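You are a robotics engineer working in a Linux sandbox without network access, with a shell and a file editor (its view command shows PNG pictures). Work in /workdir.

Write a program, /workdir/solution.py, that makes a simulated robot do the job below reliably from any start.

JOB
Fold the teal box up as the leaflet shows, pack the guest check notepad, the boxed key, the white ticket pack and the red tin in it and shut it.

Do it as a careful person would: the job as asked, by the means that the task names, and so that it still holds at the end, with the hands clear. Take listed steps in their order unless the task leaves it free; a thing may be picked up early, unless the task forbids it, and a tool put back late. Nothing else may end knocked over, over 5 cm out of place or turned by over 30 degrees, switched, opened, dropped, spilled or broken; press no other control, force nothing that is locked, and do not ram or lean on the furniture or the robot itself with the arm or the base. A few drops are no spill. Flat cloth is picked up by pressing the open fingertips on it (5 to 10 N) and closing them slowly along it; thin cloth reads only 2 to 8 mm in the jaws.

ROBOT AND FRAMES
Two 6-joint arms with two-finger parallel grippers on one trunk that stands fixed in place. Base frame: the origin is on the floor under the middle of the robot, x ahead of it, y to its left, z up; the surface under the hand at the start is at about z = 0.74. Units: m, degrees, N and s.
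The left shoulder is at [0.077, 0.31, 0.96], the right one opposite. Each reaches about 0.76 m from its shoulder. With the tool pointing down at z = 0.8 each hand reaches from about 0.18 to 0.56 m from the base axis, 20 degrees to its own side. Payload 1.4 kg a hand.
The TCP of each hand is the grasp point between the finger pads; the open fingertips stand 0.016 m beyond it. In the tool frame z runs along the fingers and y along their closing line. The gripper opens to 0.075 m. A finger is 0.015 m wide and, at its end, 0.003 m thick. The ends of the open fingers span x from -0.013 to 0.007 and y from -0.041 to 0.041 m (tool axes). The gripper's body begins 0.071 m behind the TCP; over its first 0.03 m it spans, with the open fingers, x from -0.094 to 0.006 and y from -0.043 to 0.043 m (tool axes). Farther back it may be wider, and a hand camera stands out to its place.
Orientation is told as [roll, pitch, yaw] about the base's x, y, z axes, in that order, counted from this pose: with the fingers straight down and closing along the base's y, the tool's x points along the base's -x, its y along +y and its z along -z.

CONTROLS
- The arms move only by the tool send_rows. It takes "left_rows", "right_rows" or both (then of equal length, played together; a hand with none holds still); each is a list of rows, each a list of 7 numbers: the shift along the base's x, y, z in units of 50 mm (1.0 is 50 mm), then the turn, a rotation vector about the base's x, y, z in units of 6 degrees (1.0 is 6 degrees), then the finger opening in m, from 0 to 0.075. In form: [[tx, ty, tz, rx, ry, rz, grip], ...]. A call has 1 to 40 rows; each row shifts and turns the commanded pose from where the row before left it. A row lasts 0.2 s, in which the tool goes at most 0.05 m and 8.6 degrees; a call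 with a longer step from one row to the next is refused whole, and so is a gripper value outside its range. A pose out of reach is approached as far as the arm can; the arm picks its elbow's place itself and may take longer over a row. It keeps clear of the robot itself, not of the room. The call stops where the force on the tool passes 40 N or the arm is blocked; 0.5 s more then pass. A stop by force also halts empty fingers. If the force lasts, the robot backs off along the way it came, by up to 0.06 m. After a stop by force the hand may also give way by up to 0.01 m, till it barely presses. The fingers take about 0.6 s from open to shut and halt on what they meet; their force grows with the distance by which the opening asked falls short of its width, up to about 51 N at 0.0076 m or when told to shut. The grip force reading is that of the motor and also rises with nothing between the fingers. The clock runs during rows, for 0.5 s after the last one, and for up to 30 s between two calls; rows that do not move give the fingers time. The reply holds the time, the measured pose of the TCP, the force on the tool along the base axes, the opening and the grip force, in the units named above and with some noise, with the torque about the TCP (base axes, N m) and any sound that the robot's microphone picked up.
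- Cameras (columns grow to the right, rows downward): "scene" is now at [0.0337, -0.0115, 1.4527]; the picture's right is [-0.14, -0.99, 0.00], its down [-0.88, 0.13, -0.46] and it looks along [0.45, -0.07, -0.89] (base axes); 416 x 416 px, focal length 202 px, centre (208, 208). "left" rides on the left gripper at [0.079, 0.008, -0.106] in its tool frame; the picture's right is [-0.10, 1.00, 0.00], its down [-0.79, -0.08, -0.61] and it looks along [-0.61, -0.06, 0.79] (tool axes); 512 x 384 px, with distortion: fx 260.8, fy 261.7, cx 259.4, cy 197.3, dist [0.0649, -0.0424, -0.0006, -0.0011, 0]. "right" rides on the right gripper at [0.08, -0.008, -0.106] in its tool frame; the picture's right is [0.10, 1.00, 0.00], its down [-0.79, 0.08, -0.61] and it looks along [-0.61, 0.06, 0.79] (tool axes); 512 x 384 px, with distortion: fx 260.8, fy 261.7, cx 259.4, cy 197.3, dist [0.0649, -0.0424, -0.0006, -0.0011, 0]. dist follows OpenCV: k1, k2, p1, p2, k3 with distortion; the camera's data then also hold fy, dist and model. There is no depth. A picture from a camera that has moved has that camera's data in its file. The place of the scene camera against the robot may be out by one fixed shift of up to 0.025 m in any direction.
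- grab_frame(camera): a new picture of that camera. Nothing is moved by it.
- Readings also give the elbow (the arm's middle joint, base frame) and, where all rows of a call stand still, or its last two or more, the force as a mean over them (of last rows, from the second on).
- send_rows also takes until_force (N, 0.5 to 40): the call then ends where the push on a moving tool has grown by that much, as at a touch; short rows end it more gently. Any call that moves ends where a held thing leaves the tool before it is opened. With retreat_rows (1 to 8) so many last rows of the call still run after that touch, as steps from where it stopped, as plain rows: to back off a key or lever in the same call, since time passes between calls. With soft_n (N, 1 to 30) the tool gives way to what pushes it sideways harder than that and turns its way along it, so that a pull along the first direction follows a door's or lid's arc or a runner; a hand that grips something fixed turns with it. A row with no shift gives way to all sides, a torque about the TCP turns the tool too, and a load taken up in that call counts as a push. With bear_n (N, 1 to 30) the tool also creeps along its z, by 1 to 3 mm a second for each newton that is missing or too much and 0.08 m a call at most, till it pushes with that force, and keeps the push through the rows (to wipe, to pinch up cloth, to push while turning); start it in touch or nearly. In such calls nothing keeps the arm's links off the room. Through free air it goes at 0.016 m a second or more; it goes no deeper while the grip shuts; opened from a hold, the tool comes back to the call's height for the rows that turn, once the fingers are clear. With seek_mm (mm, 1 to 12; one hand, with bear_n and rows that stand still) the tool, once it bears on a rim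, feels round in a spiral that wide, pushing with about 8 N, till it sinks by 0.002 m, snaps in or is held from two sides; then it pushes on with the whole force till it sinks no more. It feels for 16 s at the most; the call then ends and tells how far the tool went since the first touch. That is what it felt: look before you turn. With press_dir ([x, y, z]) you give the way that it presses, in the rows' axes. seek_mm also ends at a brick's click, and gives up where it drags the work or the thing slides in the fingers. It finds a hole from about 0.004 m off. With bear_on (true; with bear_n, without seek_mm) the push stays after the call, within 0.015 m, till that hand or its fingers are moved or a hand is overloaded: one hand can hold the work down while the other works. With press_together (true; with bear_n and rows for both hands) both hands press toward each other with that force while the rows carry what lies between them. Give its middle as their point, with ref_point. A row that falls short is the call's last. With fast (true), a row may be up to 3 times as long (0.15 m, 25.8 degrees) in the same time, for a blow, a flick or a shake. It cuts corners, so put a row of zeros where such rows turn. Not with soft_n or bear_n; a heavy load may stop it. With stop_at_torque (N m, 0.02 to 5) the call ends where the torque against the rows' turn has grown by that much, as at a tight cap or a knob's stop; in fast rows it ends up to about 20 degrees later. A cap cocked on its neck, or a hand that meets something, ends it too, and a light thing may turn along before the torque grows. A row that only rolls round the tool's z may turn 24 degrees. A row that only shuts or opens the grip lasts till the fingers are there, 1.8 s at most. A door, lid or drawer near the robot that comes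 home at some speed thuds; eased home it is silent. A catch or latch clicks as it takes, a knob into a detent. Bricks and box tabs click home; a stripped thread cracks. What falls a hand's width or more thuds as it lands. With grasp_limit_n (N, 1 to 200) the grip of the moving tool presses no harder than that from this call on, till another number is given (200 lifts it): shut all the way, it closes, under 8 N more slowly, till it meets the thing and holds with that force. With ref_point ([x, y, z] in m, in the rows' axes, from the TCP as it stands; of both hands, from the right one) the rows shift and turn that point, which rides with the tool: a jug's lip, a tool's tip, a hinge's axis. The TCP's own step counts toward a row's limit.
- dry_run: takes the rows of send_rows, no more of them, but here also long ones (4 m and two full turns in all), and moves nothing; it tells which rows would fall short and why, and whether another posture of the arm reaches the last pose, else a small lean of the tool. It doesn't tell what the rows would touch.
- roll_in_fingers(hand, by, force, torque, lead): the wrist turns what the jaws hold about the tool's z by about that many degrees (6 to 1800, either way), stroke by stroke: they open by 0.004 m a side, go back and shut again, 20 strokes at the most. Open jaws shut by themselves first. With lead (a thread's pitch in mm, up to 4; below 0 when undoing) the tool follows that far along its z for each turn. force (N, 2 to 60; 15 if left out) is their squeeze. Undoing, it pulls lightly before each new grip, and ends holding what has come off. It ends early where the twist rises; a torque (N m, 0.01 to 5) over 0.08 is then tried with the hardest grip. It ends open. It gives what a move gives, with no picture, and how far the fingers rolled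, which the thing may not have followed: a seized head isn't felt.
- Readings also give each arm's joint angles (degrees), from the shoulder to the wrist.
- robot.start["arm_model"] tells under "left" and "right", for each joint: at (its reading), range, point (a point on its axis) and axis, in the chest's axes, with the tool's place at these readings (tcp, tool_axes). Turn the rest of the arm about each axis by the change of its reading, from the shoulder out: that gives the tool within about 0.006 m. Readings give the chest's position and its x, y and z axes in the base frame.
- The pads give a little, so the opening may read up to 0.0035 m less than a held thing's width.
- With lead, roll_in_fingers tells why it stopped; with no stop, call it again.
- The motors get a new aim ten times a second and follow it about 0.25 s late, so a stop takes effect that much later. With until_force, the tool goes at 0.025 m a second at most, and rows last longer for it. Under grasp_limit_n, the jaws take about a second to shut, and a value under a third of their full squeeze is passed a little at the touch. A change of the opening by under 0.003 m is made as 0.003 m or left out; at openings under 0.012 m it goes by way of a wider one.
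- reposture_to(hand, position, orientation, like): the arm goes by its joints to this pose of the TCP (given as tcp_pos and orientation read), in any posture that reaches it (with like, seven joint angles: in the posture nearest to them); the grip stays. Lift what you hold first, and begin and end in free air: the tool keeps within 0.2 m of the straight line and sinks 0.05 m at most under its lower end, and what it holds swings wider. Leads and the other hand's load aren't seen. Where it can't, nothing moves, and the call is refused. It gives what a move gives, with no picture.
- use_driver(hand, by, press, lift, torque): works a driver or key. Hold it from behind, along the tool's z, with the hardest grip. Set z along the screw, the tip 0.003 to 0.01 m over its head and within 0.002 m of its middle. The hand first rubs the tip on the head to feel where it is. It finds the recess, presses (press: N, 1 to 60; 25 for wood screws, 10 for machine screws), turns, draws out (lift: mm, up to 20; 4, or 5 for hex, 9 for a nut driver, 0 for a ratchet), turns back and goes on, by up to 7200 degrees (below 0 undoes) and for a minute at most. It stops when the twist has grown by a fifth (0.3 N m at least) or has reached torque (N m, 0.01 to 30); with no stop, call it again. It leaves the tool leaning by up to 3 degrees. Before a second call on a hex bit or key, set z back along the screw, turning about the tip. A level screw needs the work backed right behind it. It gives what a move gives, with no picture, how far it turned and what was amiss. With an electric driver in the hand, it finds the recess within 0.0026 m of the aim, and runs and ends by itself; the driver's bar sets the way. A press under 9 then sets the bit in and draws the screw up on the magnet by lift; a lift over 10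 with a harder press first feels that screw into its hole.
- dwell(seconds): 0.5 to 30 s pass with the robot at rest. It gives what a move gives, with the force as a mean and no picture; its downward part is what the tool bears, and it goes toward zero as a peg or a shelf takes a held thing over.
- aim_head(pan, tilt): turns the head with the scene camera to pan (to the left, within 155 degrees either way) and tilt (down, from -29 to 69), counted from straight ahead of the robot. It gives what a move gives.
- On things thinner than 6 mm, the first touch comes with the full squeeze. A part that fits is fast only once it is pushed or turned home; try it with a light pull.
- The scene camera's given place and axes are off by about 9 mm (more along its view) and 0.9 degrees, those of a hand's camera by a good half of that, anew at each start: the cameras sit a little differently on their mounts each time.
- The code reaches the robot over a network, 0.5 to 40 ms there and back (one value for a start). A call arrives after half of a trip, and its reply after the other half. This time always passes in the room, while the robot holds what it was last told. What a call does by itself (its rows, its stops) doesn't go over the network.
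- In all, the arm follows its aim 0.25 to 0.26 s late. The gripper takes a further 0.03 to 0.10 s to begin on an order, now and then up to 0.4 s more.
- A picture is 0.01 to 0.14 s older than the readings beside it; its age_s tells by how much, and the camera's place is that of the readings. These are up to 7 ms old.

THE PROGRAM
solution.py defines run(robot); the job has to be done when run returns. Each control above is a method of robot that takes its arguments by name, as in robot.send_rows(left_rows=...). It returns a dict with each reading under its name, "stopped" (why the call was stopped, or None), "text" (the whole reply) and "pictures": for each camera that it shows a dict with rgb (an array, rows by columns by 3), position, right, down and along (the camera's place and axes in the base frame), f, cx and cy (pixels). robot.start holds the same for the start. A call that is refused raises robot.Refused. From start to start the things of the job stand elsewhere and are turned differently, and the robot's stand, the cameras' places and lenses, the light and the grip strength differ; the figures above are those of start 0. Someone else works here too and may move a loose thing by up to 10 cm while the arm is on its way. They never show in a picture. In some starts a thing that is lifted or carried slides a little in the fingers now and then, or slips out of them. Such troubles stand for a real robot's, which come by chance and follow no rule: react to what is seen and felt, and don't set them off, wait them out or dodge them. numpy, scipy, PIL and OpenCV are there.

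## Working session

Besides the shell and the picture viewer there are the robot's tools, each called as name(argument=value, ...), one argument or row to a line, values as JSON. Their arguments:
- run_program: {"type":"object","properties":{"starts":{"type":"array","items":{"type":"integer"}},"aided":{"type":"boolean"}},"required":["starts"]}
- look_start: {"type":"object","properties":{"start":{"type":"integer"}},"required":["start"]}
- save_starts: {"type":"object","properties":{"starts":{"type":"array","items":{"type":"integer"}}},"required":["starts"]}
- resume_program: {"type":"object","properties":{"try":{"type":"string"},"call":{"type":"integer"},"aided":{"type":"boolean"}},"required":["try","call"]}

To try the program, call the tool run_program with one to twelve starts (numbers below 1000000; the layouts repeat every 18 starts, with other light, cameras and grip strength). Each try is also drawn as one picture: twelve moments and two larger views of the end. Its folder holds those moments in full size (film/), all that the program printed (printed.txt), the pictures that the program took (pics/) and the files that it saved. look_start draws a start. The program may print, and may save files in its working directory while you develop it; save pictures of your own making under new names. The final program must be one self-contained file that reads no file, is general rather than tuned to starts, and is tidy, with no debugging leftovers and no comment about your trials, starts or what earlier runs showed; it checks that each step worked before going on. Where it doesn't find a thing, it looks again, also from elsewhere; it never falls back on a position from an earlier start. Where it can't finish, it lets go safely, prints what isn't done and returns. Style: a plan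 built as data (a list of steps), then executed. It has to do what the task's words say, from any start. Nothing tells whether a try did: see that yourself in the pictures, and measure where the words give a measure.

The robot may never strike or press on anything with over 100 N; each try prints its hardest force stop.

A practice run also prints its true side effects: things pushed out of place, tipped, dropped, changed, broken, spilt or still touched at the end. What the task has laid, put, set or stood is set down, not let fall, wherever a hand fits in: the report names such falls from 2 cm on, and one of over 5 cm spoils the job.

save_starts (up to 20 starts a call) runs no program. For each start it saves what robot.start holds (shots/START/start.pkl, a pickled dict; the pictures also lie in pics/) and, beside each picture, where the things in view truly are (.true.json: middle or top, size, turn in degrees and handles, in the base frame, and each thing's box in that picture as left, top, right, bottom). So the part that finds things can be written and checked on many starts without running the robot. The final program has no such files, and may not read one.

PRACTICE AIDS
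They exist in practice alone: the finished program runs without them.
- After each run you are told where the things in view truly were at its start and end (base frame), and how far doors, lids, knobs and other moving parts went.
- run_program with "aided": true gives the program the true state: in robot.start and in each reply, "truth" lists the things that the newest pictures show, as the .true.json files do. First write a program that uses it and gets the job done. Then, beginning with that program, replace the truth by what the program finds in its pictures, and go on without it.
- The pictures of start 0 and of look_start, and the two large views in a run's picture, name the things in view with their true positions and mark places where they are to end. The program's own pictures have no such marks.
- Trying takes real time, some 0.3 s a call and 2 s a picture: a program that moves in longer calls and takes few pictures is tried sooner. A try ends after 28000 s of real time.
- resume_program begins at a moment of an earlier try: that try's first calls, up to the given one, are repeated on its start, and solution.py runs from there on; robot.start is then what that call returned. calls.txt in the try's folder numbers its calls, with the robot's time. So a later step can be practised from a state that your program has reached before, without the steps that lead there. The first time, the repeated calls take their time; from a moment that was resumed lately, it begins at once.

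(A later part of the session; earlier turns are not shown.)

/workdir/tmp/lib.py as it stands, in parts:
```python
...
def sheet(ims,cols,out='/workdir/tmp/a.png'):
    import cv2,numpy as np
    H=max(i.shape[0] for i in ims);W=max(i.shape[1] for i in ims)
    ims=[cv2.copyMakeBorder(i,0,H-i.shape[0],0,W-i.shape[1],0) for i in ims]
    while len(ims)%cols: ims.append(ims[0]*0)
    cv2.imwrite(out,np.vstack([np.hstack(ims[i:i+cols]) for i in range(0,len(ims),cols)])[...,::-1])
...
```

View /workdir/runs/093_start1046/film.png

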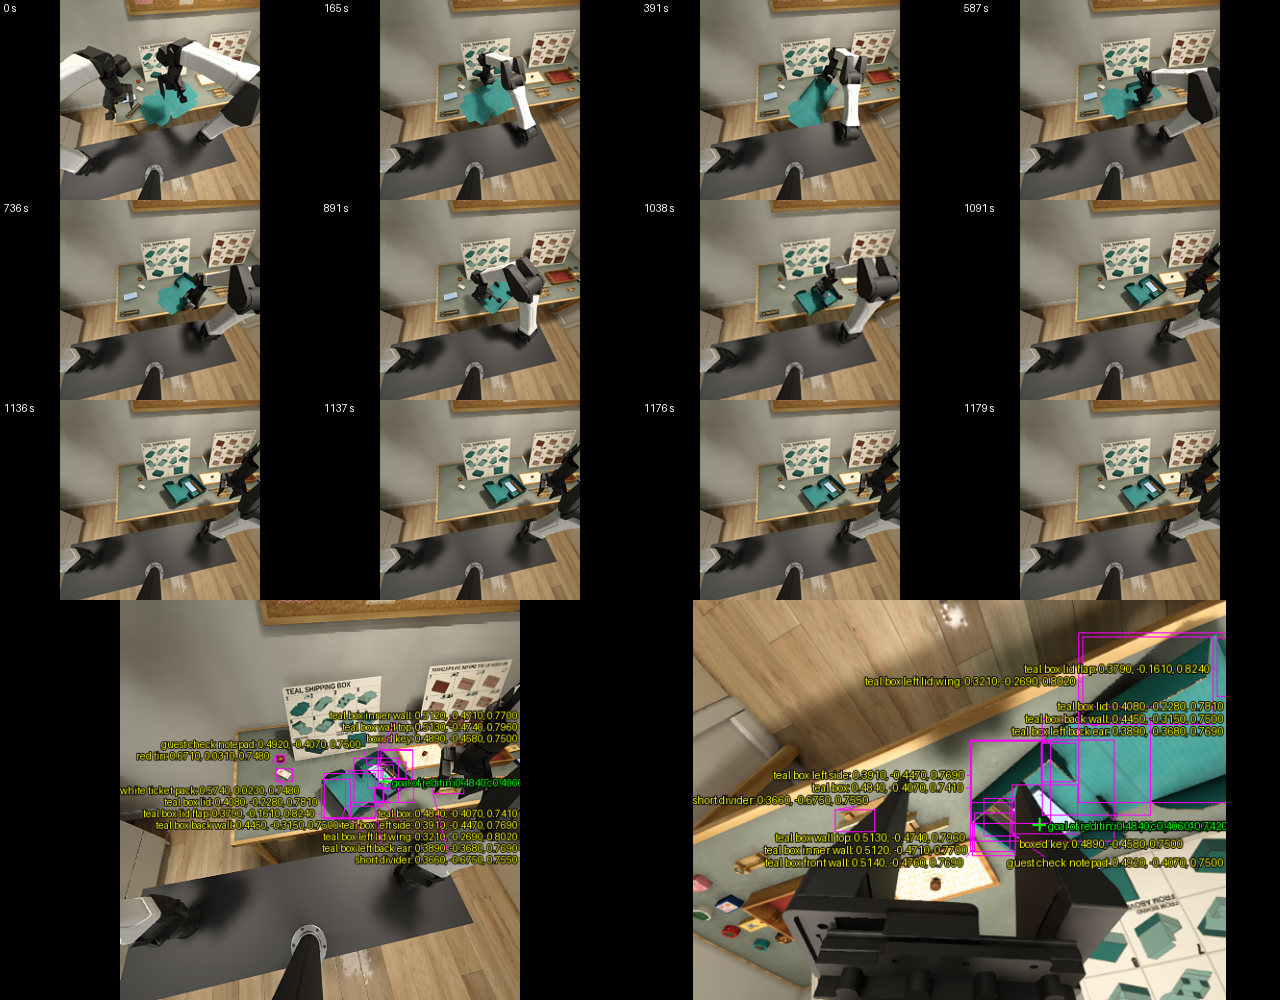

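```bash
cd /workdir && cat src/pack.py
```

```text
# Where the things go: two on the floor of the box, the small ones on top of them.
SLOTS = {NOTEPAD: (0, .033, CARD), KEY: (0, -.025, CARD), TICKETS: (0, -.025, CARD + THICK), TIN: (0, .033, CARD + THICK)}


def top_points(name):
    length, width = SIZES[name]
    return block(np.linspace(-.5, .5, int(length / .01) + 2) * length, np.linspace(-.5, .5, 4) * width, (THICK,))


def inside(box, T):
    x, y, _ = apply(inv(box.T), T[:3, 3])
    return box.angles['front'] > 80 and abs(x) < HX and abs(y) < HY


def stowed(box, name, T):
    """Whether a thing lies in the tray and leaves room for the wings and the flap."""
    x, y, _ = apply(inv(box.T) @ T, top_points(name)).T
    return inside(box, T) and abs(x).max() < .092 and -.061 < y.min() and y.max() < HY + .004


def search(job, name, view, middle, span):
    """The best match for a thing, and its score: on the table near a point, or in the tray once it has been brought there."""
    table, mat, box = job.rig.table, job.mats[view.camera], job.box

    def in_tray(points):
        return (abs(apply(inv(box.T), points)[..., :2]) < (HX - .012, HY - .012)).all(-1) & (box.angles['front'] > 80)

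    def off_table(points):
        return 9 * ((table.inset(points) < -.005) | (points[..., 0] > .78) | in_tray(points)) + .4 * table.read(table.clutter, points)

    finds = [find_thing(view, mat, box, name, np.array([*middle[:2], TABLE]), span, off_table)]
    if name in job.brought:
        finds.append(find_thing(view, mat, box, name, box.T[:3, 3] + SLOTS[name][2] * EZ, HX, lambda points: 9 * ~in_tray(points) - .25))
    note('spot', job, name, view, finds)
    return max(finds, key=lambda find: find[1])


def spot(job, name, hand):
    """Looks for a thing from the hand over it. Notes where it is, and tells whether it was seen."""
    T, score = search(job, name, job.rig.look(hand), job.things[name][:3, 3], .12)
    if score > .7:
        job.things[name] = T
    return score > .7


def overviews(rig):
    """Pictures of the whole table: from the head, then from the hands."""
    for pan, tilt in HEAD_POSES:
        rig.aim_head(pan, tilt)
        yield rig.look('scene')
    for hand, y in (('left', .15), ('right', -.2)):
        for x, lean in ((.36, 0), (.46, 25)):
            rig.travel({hand: frame(leaning(hand, (x, y), lean, 0, 0), (x, y, 1.0))}, grip={hand: OPEN}, rest=2)
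            yield rig.look(hand)
        rig.park(hand)


def locate(job, name):
    """Finds a thing anywhere on the table, looking from one place after the other till it is sure."""
    job.rig.park(*HANDS)
    finds = []
    for view in overviews(job.rig):
        finds.append(search(job, name, view, (.48, -.08), .42))
        if finds[-1][1] > 1.05:
            break
    job.rig.park(*HANDS)
    job.rig.aim_head(*HEAD_POSES[0])
    T, score = max(finds, key=lambda find: find[1])
    if score < .8:
        raise Failed(f'the {name} was not found')
    job.things[name] = T


def grip_ways(name, hand):
    """The ways to take a thing across its width, in its own frame."""
    spare = max(SIZES[name][0] / 2 - .022, 0)
    for slant, along, spin in itertools.product(range(-30, 31, 10), {0, -spare / 2, spare / 2}, range(0, 360, 30 if name == TIN else 180)):
        G = tip_pose(rot(EZ, spin) @ rot(EY, -slant) @ DOWN, [along, 0, .002 + .007 * np.sin(np.radians(abs(slant)))])
        yield Way(slant, hand, [G, shifted(G, .06 * EZ)], abs(slant) / 5 + 200 * abs(along))


def drag_ways(job, name, shift):
    """The ways to hook the shut fingers over a thing's far edge and draw it along."""
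    start, points = job.things[name], around(job, name)
    half = SIZES[name][0] / 2 if name == TIN else np.min(np.array(SIZES[name]) / 2 / (abs(unit(shift) @ start[:3, :2]) + 1e-6))
    for hand, beyond, lean, spin in itertools.product(HANDS, (.014, .007, .002), (10, 30, 42, 49, 55), (90, -90, 0)):
        point = start[:3, 3] - unit(shift) * (half + beyond) + (THICK - .6 * beyond) * EZ
        T = tip_pose(leaning(hand, point, lean, 0, spin), point)
        poses = [T, shifted(T, .04 * EZ), shifted(T, shift + beyond * unit(shift))]
        if job.rig.room(hand, np.array(poses)).min() > 0 and job.rig.table.inset(point) > .01:
            yield Way(shift, hand, poses, lean / 15 - 600 * beyond, clear_of(points, [*poses, shifted(T, shift / 2)], 0))


def around(job, name):
    """Points of the box and of the other things."""
    return np.vstack([rim_points(job.box, above=.008)] + [apply(T, top_points(n)) for n, T in job.things.items() if n != name])


def open_spots(job, name, box_places, margin):
    """Places on the table for a thing that keep off the other things and off the box at all these places."""
    table = job.rig.table
    spots = np.array([level(x, y, yaw) for x in np.arange(table.front + .04, .62, .025)
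                      for y in np.arange(-.16, table.left - .03, .025) for yaw in range(0, 360, 30)])
    points = apply_all(spots, top_points(name))
    taken = table.distance([job.box.at(T).corners(n) for T in box_places for n in NAMES] + [footprint(n, T) for n, T in job.things.items() if n != name])
    return spots[(table.read(taken, points).min(1) > margin) & (table.inset(points).min(1) > .015) & (table.clearance(points).min(1) > .02)]


def off_lid(job, place, way):
    """By how many millimetres more than it must the hand keeps off the raised lid on its way down to a thing."""
    return clear_of(raised_lid(job.box), [shifted(place @ way.poses[0], z * EZ) for z in (0, .03, .06)], OPEN) - 10


def holds(job, name):
    """The ways to take a thing where it lies, each with its merit."""
    start, points = job.things[name], around(job, name)
    for way in (way for hand in HANDS for way in grip_ways(name, hand)):
        merit = job.merit(way, start[None])[0]
        room = min(clear_of(points, start @ way.poses, opening(name)), off_lid(job, start, way)) if merit > -50 else -1
        if room > 0:
            yield way, min(merit, room + 5)


def plan_carry(job, name, goals, worths):
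    """The best way to carry a thing to one of the goals, and that goal; or None."""
    points, width, options = around(job, name), SIZES[name][1], []
    for way, first in holds(job, name) if len(goals) else ():
        merits = np.minimum(job.merit(way, goals), first) + worths
        options += [(merits[k], way, goals[k]) for k in np.argsort(-merits)[:6] if merits[k] > -50]
    for merit, way, goal in sorted(options, key=lambda option: -option[0]):
        if clear_of(points, [shifted(goal @ way.poses[0], z * EZ) for z in (0, .03, .06)], width + .006) > -4 and off_lid(job, goal, way) > 0:
            note('carry', job, name, merit, way, goal)
            return way, goal


def opening(name):
    return min(SIZES[name][1] + .024, OPEN)


def fly(job, hand, T, **options):
    """Takes a hand to a pose, as low as the box lets it."""
    rims = rim_points(job.box)
    track = np.array(job.rig.route(hand, T, TABLE + .07))[:, :2, 3]
    near = np.linalg.norm(rims[:, None, :2] - track, axis=2).min(1) < .13
    job.rig.travel({hand: T}, height=rims[near, 2].max(initial=TABLE + .025) + .05, rest=2, **options)


def approach(job, name, hand, T, gap):
    """Brings the hand over a thing and looks again. Gives how the thing lies against where it was thought to lie, or None
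    if it has gone. Where the head has twice seen it and the hand twice has not, the head is believed."""
    rig, before = job.rig, job.things[name]
    rig.park(*(other for other in HANDS if other != hand))
    fly(job, hand, T, grip={hand: gap})
    if not spot(job, name, hand):
        again = np.linalg.norm(job.missed.get(name, np.inf) - before[:3, 3]) < .015
        job.missed[name] = before[:3, 3]
        return (np.zeros(3), 0) if again else None
    change, job.things[name] = inv(before) @ job.things[name], before
    turn = 0 if name == TIN else (yaw_of(change) + 90) % 180 - 90
    if np.linalg.norm(change[:2, 3]) < .04 and abs(turn) < 15:
        return change[:3, 3], turn


def lower(job, hand, T, beyond):
    job.rig.move({hand: [shifted(T, .015 * EZ)]}, step=.025)
    job.rig.move({hand: [shifted(T, -beyond * EZ)]}, step=.006, rest=2)


def set_down(job, name, way, goal):
    rig, hand = job.rig, way.hand
    fly(job, hand, goal @ way.poses[1])
    if inside(job.box, goal):
        job.brought.add(name)
        slot = inv(job.box.T) @ goal
        job.observe(hand)
        goal = job.box.T @ slot
        if rig.room(hand, goal @ way.poses).min() < 0:
            raise Failed('the box is no longer within reach')
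        fly(job, hand, goal @ way.poses[1])
    if rig.gap(hand) < SIZES[name][1] - .006:
        return False
    T = goal @ way.poses[0]
    lower(job, hand, T, .006)
    rig.move({}, grip={hand: min(rig.gap(hand) + .009, OPEN)}, rest=1)
    job.things[name] = goal
    rig.move({hand: [shifted(T, z * EZ) for z in (.02, .09)]}, step=.03, rest=2)
    return spot(job, name, hand)


def carry(job, name, way, goal):
    """Picks a thing up and sets it down at the goal. Tells whether it is known where the thing lies afterwards."""
    rig, hand, width = job.rig, way.hand, SIZES[name][1]
    seen = approach(job, name, hand, job.things[name] @ way.poses[1], opening(name))
    if seen is None:
        return False
    (shift, turn), ahead = seen, unit(way.poses[0][:3, 0] * (1, 1, 0))
    doubtful = np.clip(np.dot(shift, ahead), *np.array([-.001, .001]) * abs(way.how))
    start = job.things[name] = job.things[name] @ frame(rot(EZ, turn), shift - doubtful * ahead)
    T = start @ way.poses[0]
    rig.move({hand: [shifted(T, .05 * EZ)]})
    lower(job, hand, T, .002)
    rig.move({}, grip={hand: 0}, grasp_limit_n=25, rest=2)
    if abs(rig.gap(hand) - width + .001) > .005:
        rig.move({}, grip={hand: opening(name)}, rest=1)
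        return False
    try:
        return set_down(job, name, way, goal)
    except Failed:
        if abs(rig.gap(hand) - width + .001) < .005:
            set_down(job, name, way, start)
        raise


def plan_drag(job, name):
    """The way to draw a thing to where it is best gripped."""
    table, start = job.rig.table, job.things[name]
    box = table.distance([job.box.corners(n) for n in NAMES])
    taken = np.minimum(box, table.distance([footprint(n, T) for n, T in job.things.items() if n != name]))
    goals = np.array([shifted(start, [*polar(far, bearing), 0]) for far in (.04, .07, .11, .15) for bearing in range(0, 360, 15)])
    swept = np.array([apply_all(start + share * (goals - start), top_points(name)) for share in np.linspace(0, 1, 6)])
    room = np.min([table.read(taken, swept), table.clearance(swept), table.inset(swept) - .01], 0).min(2)
    worths = np.max([job.merit(way, goals) for hand in HANDS for way in grip_ways(name, hand)], 0) + 300 * np.minimum(room[-1], .025)
    worths += 100 * np.minimum(table.read(box, swept[-1]).min(1), .06) - 20 * np.linalg.norm((goals - start)[:, :2, 3], axis=1)
    free = np.flatnonzero((room.min(0) >= np.minimum(room[0], .012)) & (room[-1] > .012))
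    ways = []
    for k in free[np.argsort(-worths[free])[:20]]:
        for way in drag_ways(job, name, (goals[k] - start)[:3, 3]):
            way.cost += worths[free].max() - worths[k]
            ways.append(way)
    return job.best(ways, f'the {name}')


def drag(job, name):
    """Draws a thing that no hand can grip to where one can. Each time that it stays behind, the fingers reach farther over it."""
    rig, start, way = job.rig, job.things[name], plan_drag(job, name)
    hand, ahead = way.hand, unit(way.how)
    seen = approach(job, name, hand, way.poses[1], .03)
    if seen is not None:
        in_vain = sum(np.linalg.norm((before - start)[:3, 3]) < .015 for before in job.dragged)
        job.dragged.append(start)
        T = shifted(way.poses[0], start[:3, :3] @ seen[0] / 2 - min(.005 * in_vain, .02) * ahead)
        rig.move({hand: [shifted(T, .02 * EZ)]}, grip={hand: 0}, grasp_limit_n=25, rest=1)
        rig.make_up(hand, shifted(T, .02 * EZ))
        rig.move({hand: [shifted(rig.target(hand), -.024 * EZ)]}, step=.006, rest=2)
        path = [loaded(hand, P, 2 * ahead - 5 * EZ) for P in np.linspace(T, shifted(way.poses[2], .01 * ahead), 6)]
        if rig.move({hand: path[:1]}, step=.008, rest=1):
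            rig.move({hand: path[1:]}, step=.007, rest=2)
        rig.move({hand: [shifted(rig.pose(hand), z * EZ - .004 * ahead) for z in (.005, .07)]})
    return False


def shift_thing(job, name, plan):
    """Carries a thing as planned, or with no plan draws it nearer; then makes sure where it is."""
    if not (carry(job, name, *plan) if plan else drag(job, name)):
        locate(job, name)
        job.observe()


def clear_away(job, box_places):
    """Sets aside the things that lie on the box or too near it at any of these places."""
    table = job.rig.table
    swept = table.distance([job.box.at(T).corners(n) for T in box_places for n in NAMES])

    def in_the_way(name):
        return name in job.loose_things() and table.read(swept, apply(job.things[name], top_points(name))).min() < .004

    def aside(name):
        spots = open_spots(job, name, [job.box.T, *box_places], .018)
        effort = 10 * np.linalg.norm((spots - job.things[name])[:, :2, 3], axis=1) + 50 * np.maximum(spots[:, 0, 3] - .46, 0)
        return spots, 60 * np.minimum(table.read(swept, spots[:, :3, 3]), .12) - effort

    for name in filter(in_the_way, SLOTS):
        locate(job, name)
        for _ in range(4):
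            if in_the_way(name):
                shift_thing(job, name, plan_carry(job, name, *aside(name)))
        job.rig.park(*HANDS)
        job.observe()


def slots(box, name):
    return np.array([box.T @ frame(rot(EZ, turn), SLOTS[name]) for turn in range(0, 360, 30 if name == TIN else 180)])


def pack_ways(box, name):
    return [Way(way, 'right', slot @ way.poses, way.cost) for slot in slots(box, name) for way in grip_ways(name, 'right')]


def easy_ways(box):
    return [way for way in pack_ways(box, KEY) if way.cost < 3]


def lay_ready(job):
    """Lays the box where it can be both packed and shut."""
    arrange(job, easy_ways(job.box), shut_ways(job.box), brace_ways(job.box), aside=40)


def relay_spots(job, name):
    """Places between the arms, and how well the right hand gets a thing from each of them into the box."""
    spots = open_spots(job, name, [job.box.T], .035)
    spots = spots[spots[:, 1, 3] < .13]
    tall = rim_points(job.box, above=.03)
    apart = np.linalg.norm(spots[:, None, :2, 3] - tall[:, :2], axis=2).min(1)
    onward = np.full(len(spots), -199.0)
    for way in sorted({way.how for way in pack_ways(job.box, name) if job.merit(way)[0] > -5}, key=lambda way: way.cost):
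        merits = job.merit(way, spots)
        for k in np.flatnonzero((merits > np.maximum(onward + 2, -50)) & (apart < .14)):
            merits[k] -= 100 * (off_lid(job, spots[k], way) < 8)
        onward = np.where(merits > onward + 2, merits, onward)
    return spots, onward + 100 * np.minimum(apart, .15)


def plan_packing(job, name):
    return plan_carry(job, name, slots(job.box, name), 0) or plan_carry(job, name, *relay_spots(job, name))


def pack(job, name):
    """Puts a thing in the box, by way of a place between the arms if the hand that reaches it does not reach the box.
    If the box leaves no such place, it is slid aside."""
    job.rig.park(*HANDS)
    job.observe()
    arrange(job, easy_ways(job.box))
    locate(job, name)
    for _ in range(8):
        if stowed(job.box, name, job.things[name]):
            return
        plan = plan_packing(job, name)
        if plan is None and any(holds(job, name)):
            arrange(job, easy_ways(job.box), aside=200)
            plan = plan_packing(job, name)
        shift_thing(job, name, plan)
    raise Failed(f'the {name} did not get into the box')
```

```bash
cd /workdir && cat tmp/show.py; ls runs/093_start1046/pics | grep png | tail -45 | tr '\n' ' '; cat src/job.py
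```

```text
import sys; sys.path.insert(0,'tmp')
from lib import *
import cv2,numpy as np
L=log(sys.argv[1]); sc=float(sys.argv[2]); ims=[]
for a in sys.argv[3:]:
    r=L[int(a)-1]; im=np.ascontiguousarray(list(r['pictures'].values())[0]['rgb'])
    im=cv2.resize(im,None,fx=sc,fy=sc,interpolation=cv2.INTER_AREA if sc<1 else cv2.INTER_CUBIC); cv2.putText(im,a,(3,14),0,.5,(255,0,255),2); ims.append(im)
sheet(ims,min(len(ims),max(1,int(1560//(512*sc)))))
585_scene.png 586_right.png 588_scene.png 589_right.png 607_scene.png 608_right.png 610_scene.png 611_scene.png 613_left.png 623_left.png 625_left.png 635_left.png 638_right.png 645_scene.png 646_right.png 652_right.png 654_scene.png 655_scene.png 657_right.png 663_scene.png 664_right.png 670_right.png 672_right.png 680_scene.png 682_scene.png 684_scene.png 686_left.png 688_left.png 691_right.png 693_right.png 696_scene.png 698_right.png 705_scene.png 706_scene.png 707_scene.png 708_scene.png 709_scene.png 711_right.png 718_scene.png 719_scene.png 721_right.png 729_scene.png 730_scene.png 731_scene.png 732_scene.png 

HERE = np.eye(4)[None]
SPAN = {'side': WALL, 'front': WALL, 'inner': INNER_Y - INNER_END, 'wing': WING_X - LID_X, 'flap': FLAP_END - LID_END}


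def crease_frame(box, name, along=0.0):
    """Axes on a crease: x the way its panel points when flat, y along the crease, z off the panel it hangs on."""
    parent, point, axis, _ = PANELS[name]
    return box.frames[parent] @ frame(np.column_stack([np.cross(EZ, axis), -axis, EZ]), point + along * np.abs(axis))


def polar(radius, degrees):
    return radius * np.array([np.cos(np.radians(degrees)), np.sin(np.radians(degrees))])


class Stance:
    """The right hand over a crease, its jaws closing across it. Places are (outward, up) from the crease;
    side tells how far outward of the jaws' middle the fingertip lies that is meant."""

    def __init__(self, box, name, along, slant, flip):
        self.name, self.along, self.slant, self.flip = name, along, slant, flip
        self.length = SPAN[name.rstrip('+-')]
        self.anchor(box)

    def anchor(self, box):
        self.K = crease_frame(box, self.name, self.along)

    def point(self, place):
        return apply(self.K, [place[0], 0, place[1]])

    def pose(self, lean, place, side=0.0):
        R = self.K[:3, :3] @ rot(EY, -lean) @ rot(EX, self.slant) @ axes(-EZ, self.flip * EY)
        return tip_pose(R, self.point(place), self.flip * side)

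    def pressing(self, force, lean, place, side=0.0, spot=None):
        outward, up = (0, -force) if np.isscalar(force) else force
        spot = (0, self.flip * side, TIP) if spot is None else spot
        return loaded('right', self.pose(lean, place, side), self.K[:3, :3] @ [outward, 0, up], spot)

    def spanning(self, inner, outer):
        """Lean, place and opening that put the two fingertips at these places."""
        apart = np.subtract(outer, inner)
        return np.degrees(np.arctan2(apart[1], apart[0])), inner + apart / 2, min(np.linalg.norm(apart), OPEN)

    def tip(self, rig, side=0.0):
        return apply(inv(self.K) @ rig.pose('right'), [0, self.flip * side, TIP])[::2]

    def lean(self, rig):
        return self.spanning(self.tip(rig), self.tip(rig, .01))[0]


class Way:
    """One way of doing something: the hand, the poses that decide it, how awkward it is, how far the hand keeps off
    the card, the points that it presses on, of which the first has to have the table under it, and how hard it presses."""

    def __init__(self, how, hand, poses, cost=0.0, room=np.inf, rests=(), force=0.0):
        self.how, self.hand, self.cost, self.room, self.force = how, hand, cost, room, force
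        self.poses, self.rests = np.array(poses), np.array(rests)


class Job:
    """The robot, and what it knows of the box and the things."""

    def __init__(self, robot):
        self.rig = Rig(robot)
        self.box, self.doubts, self.views, self.measured = None, (), [], {}
        self.mats, self.things, self.missed, self.dragged, self.brought = {}, {}, {}, [], set()

    def right(self, path=(), gap=None, **options):
        """A move of the right hand alone."""
        return self.rig.move({'right': path} if len(path) else {}, None if gap is None else {'right': gap}, **options)

    def holds_card(self, least=.0005, most=.004):
        return least < self.rig.gap('right') < most

    def expect(self, angles, *doubts):
        """Notes how the creases should stand after what comes next, and how they may stand instead."""
        self.box, self.doubts = self.box.bent(angles), doubts

    def shift_box(self, T):
        """Notes a new place of the box, and so of what is in it."""
        move = T @ inv(self.box.T)
        self.things = {name: move @ place if inside(self.box, place) else place for name, place in self.things.items()}
        self.box = self.box.at(T)

    def observe(self, *cameras):
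        """Finds the box again from the head and from these hands, and settles the doubts about its creases.
        If it is not as expected, it is sought farther off, and then with every crease in doubt."""
        views = self.views = [self.rig.look(camera) for camera in ('scene', *cameras)]
        for turn, span in ((12, .05), (45, .15)):
            loose = set().union(*self.doubts)
            box, share, best = self.best_fit([self.box.bent(angles) for angles in ({}, *self.doubts)], loose, turn, span)
            if share > .42:
                break
        else:
            for name in NAMES[1:]:
                box = gauged(views, box, name, np.arange(0, 100, 6), 8)
            loose = {name for name in NAMES[1:] if abs(box.angles[name] - self.box.angles[name]) > 8}
            box, share, best = self.best_fit([box], loose, 12, .05)
            if share < (.42 if loose or self.doubts else .3):
                raise Failed('the box does not look as it should')
        seen = {n: box.angles[n] for n in loose if best or abs(box.angles[n] - self.box.angles[n]) > 8}
        if cameras:
            self.doubts = ()
        elif seen:
            self.doubts = (*self.doubts, {n: self.box.angles[n] for n in seen})
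        self.box, self.measured = self.box.bent(seen), box.angles
        self.shift_box(level(*box.T[:2, 3], yaw_of(box.T)))

    def best_fit(self, states, loose, turn, span):
        """Fits each state of the box to the last pictures. Gives the best fit, the share of its edges that was met, and its number."""
        sigma = {n: 8 if n in loose else 3 if abs(angle) > 3 else .5 for n, angle in self.box.angles.items()}

        def fitted(start):
            return fit_box(self.views, start, (.015, .015, .0015, .4, .4, 5), sigma, (20, 14, 10, 7, 5, 4, 3, 3))[:2]

        outlined = [place_by_outline(self.views[0], state, range(-turn, turn + 1, 3), span)[0] for state in states]
        found = [max(fitted(state), fitted(other), key=lambda fit: fit[1]) for state, other in zip(states, outlined)]
        near = max(found, key=lambda fit: fit[1])[0]
        fits = [max(fit, fitted(state.at(near.T)), key=lambda fit: fit[1]) for state, fit in zip(states, found)]
        best = int(np.argmax([evidence(self.views, box) + .3 * overlap(self.views, box) + 10 * (k == 0) for k, (box, _) in enumerate(fits)]))
        note('observe', self, [view.camera for view in self.views[1:]], fits, best)
        return *fits[best], best

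    def merit(self, way, moves=HERE):
        """How good a way is after each of these moves of what it works on. It is far below zero where it cannot be done."""
        poses = moves[:, None] @ way.poses
        room, cost = np.minimum(self.rig.room(way.hand, poses, 2.2 * way.force).min(1), way.room), way.cost
        if len(way.rests):
            rests = apply_all(moves, way.rests)
            inset = 1000 * self.rig.table.inset(rests)
            room, cost = np.minimum(room, inset[:, 0]), cost + 4 * (inset.min(1) < 0) + 8 * (self.off_things(rests).min(1) < .02)
        stretch = np.maximum(60 - inverse(way.hand, poses)[..., 2].min(1), 0)
        return np.minimum(room, 12) - cost - stretch / 5 - 100 * (room < 0)

    def best(self, ways, what):
        way = max(ways, key=lambda way: self.merit(way)[0], default=None)
        note('choose', self, what, way)
        if way is None or self.merit(way)[0] < -50:
            raise Failed(f'no hand gets at {what}')
        return way

    def choose(self, ways, what):
        return self.best(ways, what).how

    def places(self, yaws):
        """Places for the box on the free part of the table."""
        front = self.rig.table.front
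        places = np.array([level(x, y, yaw) for x in np.arange(front + .06, front + .28, .015)
                           for y in np.arange(-.46, -.15, .02) for yaw in yaws])
        return places[self.lying_room(places) > 0]

    def rims_at(self, places):
        return apply_all(places @ inv(self.box.T), rim_points(self.box)[::3])

    def lying_room(self, places):
        """By how many millimetres the box would keep off the obstacles at these places, and far enough on the table.
        With its lid in the air it rests on the back of its floor alone, which then may hardly jut over the edge."""
        table, jut = self.rig.table, .04 if self.box.angles['back'] < 10 else .01
        floor = apply_all(places @ inv(self.box.T), self.box.corners('floor'))
        return 1000 * np.min([table.clearance(self.rims_at(places)).min(1) - .008, table.inset(floor).min(1) + jut, self.off_beam(places)], 0)

    def off_beam(self, places):
        """How far what stands up of the box would keep from the beam that carries the arms."""
        rims = self.rims_at(places)
        return np.where(rims[..., 2] > TABLE + .025, rims[..., 0] - BEAM[:, 0].max() - .015, 1).min(1)

    def loose_things(self):
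        """The things that are not in the box."""
        return {name: T for name, T in self.things.items() if not inside(self.box, T)}

    def off_things(self, points):
        """How far points keep from the loose things."""
        table = self.rig.table
        return table.read(table.distance([footprint(name, T) for name, T in self.loose_things().items()]), points)


def slide_path(start, goal):
    """The box's places on a straight slide. It turns so that its lid never points away from the robot."""
    first, last = ((yaw_of(T) + 80) % 360 - 80 for T in (start, goal))
    count = int(max(abs(last - first) / 8, np.linalg.norm(goal[:3, 3] - start[:3, 3]) / .03)) + 2
    return np.array([level(x, y, yaw) for x, y, yaw in np.linspace([*start[:2, 3], first], [*goal[:2, 3], last], count)])


@functools.lru_cache(1)
def raised_lid(box):
    return rim_points(box, ('lid', 'flap', 'wing-', 'wing+'), .06)


def handle_ways(box, sides=SIDES):
    """A side wall is held leaning out a little: pushed in, it would stay so and be in the way of the lid's wing."""
    for name, slant, flip in itertools.product(sides, (0, 15, -15), (1, -1)):
        if box.angles[name] > 60:
            s = Stance(box, name, 0, slant, flip)
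            poses = [s.pose(-2.5, (.001, up)) for up in (.03, .11)]
            yield Way(s, 'right', poses, abs(slant) / 5, clear_of(raised_lid(box), poses, .056))


def slide(job, goal, sides=SIDES):
    """Takes the box by a side wall and slides it to a place, or as far toward it as one grip allows."""
    rig, path = job.rig, slide_path(job.box.T, goal)
    rig.park('left')
    clear_away(job, path)
    moves = path @ inv(job.box.T)
    merits = {way: np.minimum.accumulate(job.merit(way, moves)) for way in handle_ways(job.box, sides)}
    count = max((np.sum(merit > -50) for merit in merits.values()), default=0)
    if count < 2 and job.brought:
        raise Failed('no hand gets at a side wall')
    if count < 2:
        return nudge(job, (goal - job.box.T)[:3, 3])
    way = max(merits, key=lambda way: merits[way][count - 1])
    note('slide', job, way, path[count - 1])
    rig.travel({'right': way.poses[1]}, grip={'right': .056}, height=TABLE + .19, rest=1)
    job.observe('right')
    way.how.anchor(job.box)
    job.right([way.how.pose(-2.5, (.001, .03))], step=.025, rest=1)
    job.right(gap=0, grasp_limit_n=200, rest=2)
    if not job.holds_card():
        raise Failed('the side wall is not between the fingers')
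    job.right(moves[1:count] @ way.poses[0], step=.015, turn=4, rest=2)
    job.shift_box(path[count - 1])
    rig.make_up('right', moves[count - 1] @ way.poses[0])
    job.right(gap=.035, rest=1)
    job.right([moves[count - 1] @ way.poses[1]], rest=2)
    job.observe('right')


def nudge(job, shift):
    """Shifts a box that has no wall to take it by, with the fingertips pressed on its floor."""
    rig, ways = job.rig, []
    for x, y, spin in itertools.product((0, -.04, .04, -.07, .07), (0, -.04, .04), (0, 90, -90)):
        point = apply(job.box.T, [x, y, CARD])
        T = tip_pose(leaning('right', point, 0, 0, spin), point)
        ways.append(Way(T, 'right', [T, shifted(T, shift), shifted(T, .07 * EZ)], 50 * np.hypot(x, y),
                        clear_of(rim_points(job.box, above=.008), [T], .03), [point], 12))
    T = job.choose(ways, 'the box to shift it')
    note('nudge', job, shift)
    rig.travel({'right': shifted(T, .015 * EZ)}, grip={'right': .03})
    job.right([T], step=.006)
    job.right([loaded('right', T, -9 * EZ)], step=.015, rest=1)
    job.right([loaded('right', shifted(T, share * shift), 4 * unit(shift) - 9 * EZ) for share in np.linspace(0, 1, 6)], step=.012, rest=2)
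    job.shift_box(shifted(job.box.T, (rig.pose('right') - T)[:3, 3] * (1, 1, 0)))
    job.right([shifted(rig.pose('right'), z * EZ) for z in (0, .07)], rest=1)
    job.observe('right')


def arrange(job, *needs, aside=0):
    """Sees to it that the box lies where each need, a list of ways, can be met well, with no thing in the way.
    Aside tells how much it counts that the box leaves the table between the arms free."""
    origin, needs = inv(job.box.T), [[way for way in need if way.room > 0] for need in needs]
    if not all(needs):
        raise Failed('the card leaves the hand no room')

    def worth(places):
        merit = np.min([np.max([job.merit(way, places @ origin) for way in need], 0) for need in needs], 0)
        rims = job.rims_at(places)
        hindrance = 5 * (job.off_things(rims).min(1) < .015) + aside * np.maximum(rims[..., 1].max(1) + .15, 0)
        return np.minimum(merit, 9) + np.clip(job.lying_room(places), -20, 15) / 5 - hindrance - 50 * (job.off_beam(places) < -.01)

    has_handle = any(handle_ways(job.box))
    if worth(job.box.T[None]) < (9 if has_handle else -5):
        places = job.places(range(-30, 46, 5) if has_handle else [yaw_of(job.box.T)])
        worths = worth(places)
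        for least in (2.5, 5, 7, 9, 12):
            moves = inv(job.box.T) @ places
            effort = 8 * np.linalg.norm(moves[:, :2, 3], axis=1) + np.arccos(np.clip(moves[:, 0, 0], -1, 1))
            gains = worths - worth(job.box.T[None]) - effort
            note('arrange', job, worth(job.box.T[None]), worths, gains, places)
            if gains.max(initial=0) < least:
                break
            slide(job, places[gains.argmax()])
    clear_away(job, [job.box.T])


def turn_lid_left(job):
    """A box that lies with its lid to the right is first turned crosswise, with the lid toward the robot."""
    for _ in range(3):
        if abs(yaw_of(job.box.T)) < 105:
            return
        places = job.places([90])
        rooms = [min(job.lying_room(slide_path(job.box.T, place)[2:]).min(), 15) for place in places]
        inset = job.rig.table.inset(places[:, :3, 3])
        slide(job, places[np.argmax(rooms - 100 * abs(inset - .14) - 40 * abs(places[:, 1, 3] + .28))])
    raise Failed('the box would not turn round')
```

```bash
cd /workdir && cat > tmp/pics.py <<'E'
import sys,glob,cv2,numpy as np
sys.path.insert(0,'tmp')
from lib import sheet
run=sys.argv[1]; sc=float(sys.argv[2]); ims=[]
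for a in sys.argv[3:]:
    f=glob.glob(f'runs/{run}/pics/{int(a):03d}_*.png')[0]
    im=cv2.imread(f)[:,:,::-1].copy(); im=cv2.resize(im,None,fx=sc,fy=sc,interpolation=cv2.INTER_AREA if sc<1 else cv2.INTER_CUBIC)
    cv2.putText(im,f.split('/')[-1][:-4],(3,14),0,.5,(255,0,255),2); ims.append(im)
sheet(ims,min(len(ims),max(1,int(1560//(512*sc)))))
E
python3 tmp/pics.py 093_start1046 .75 608 638 646 652 657 664 670 672 680 691 693 698
```

```text
(no output)
```

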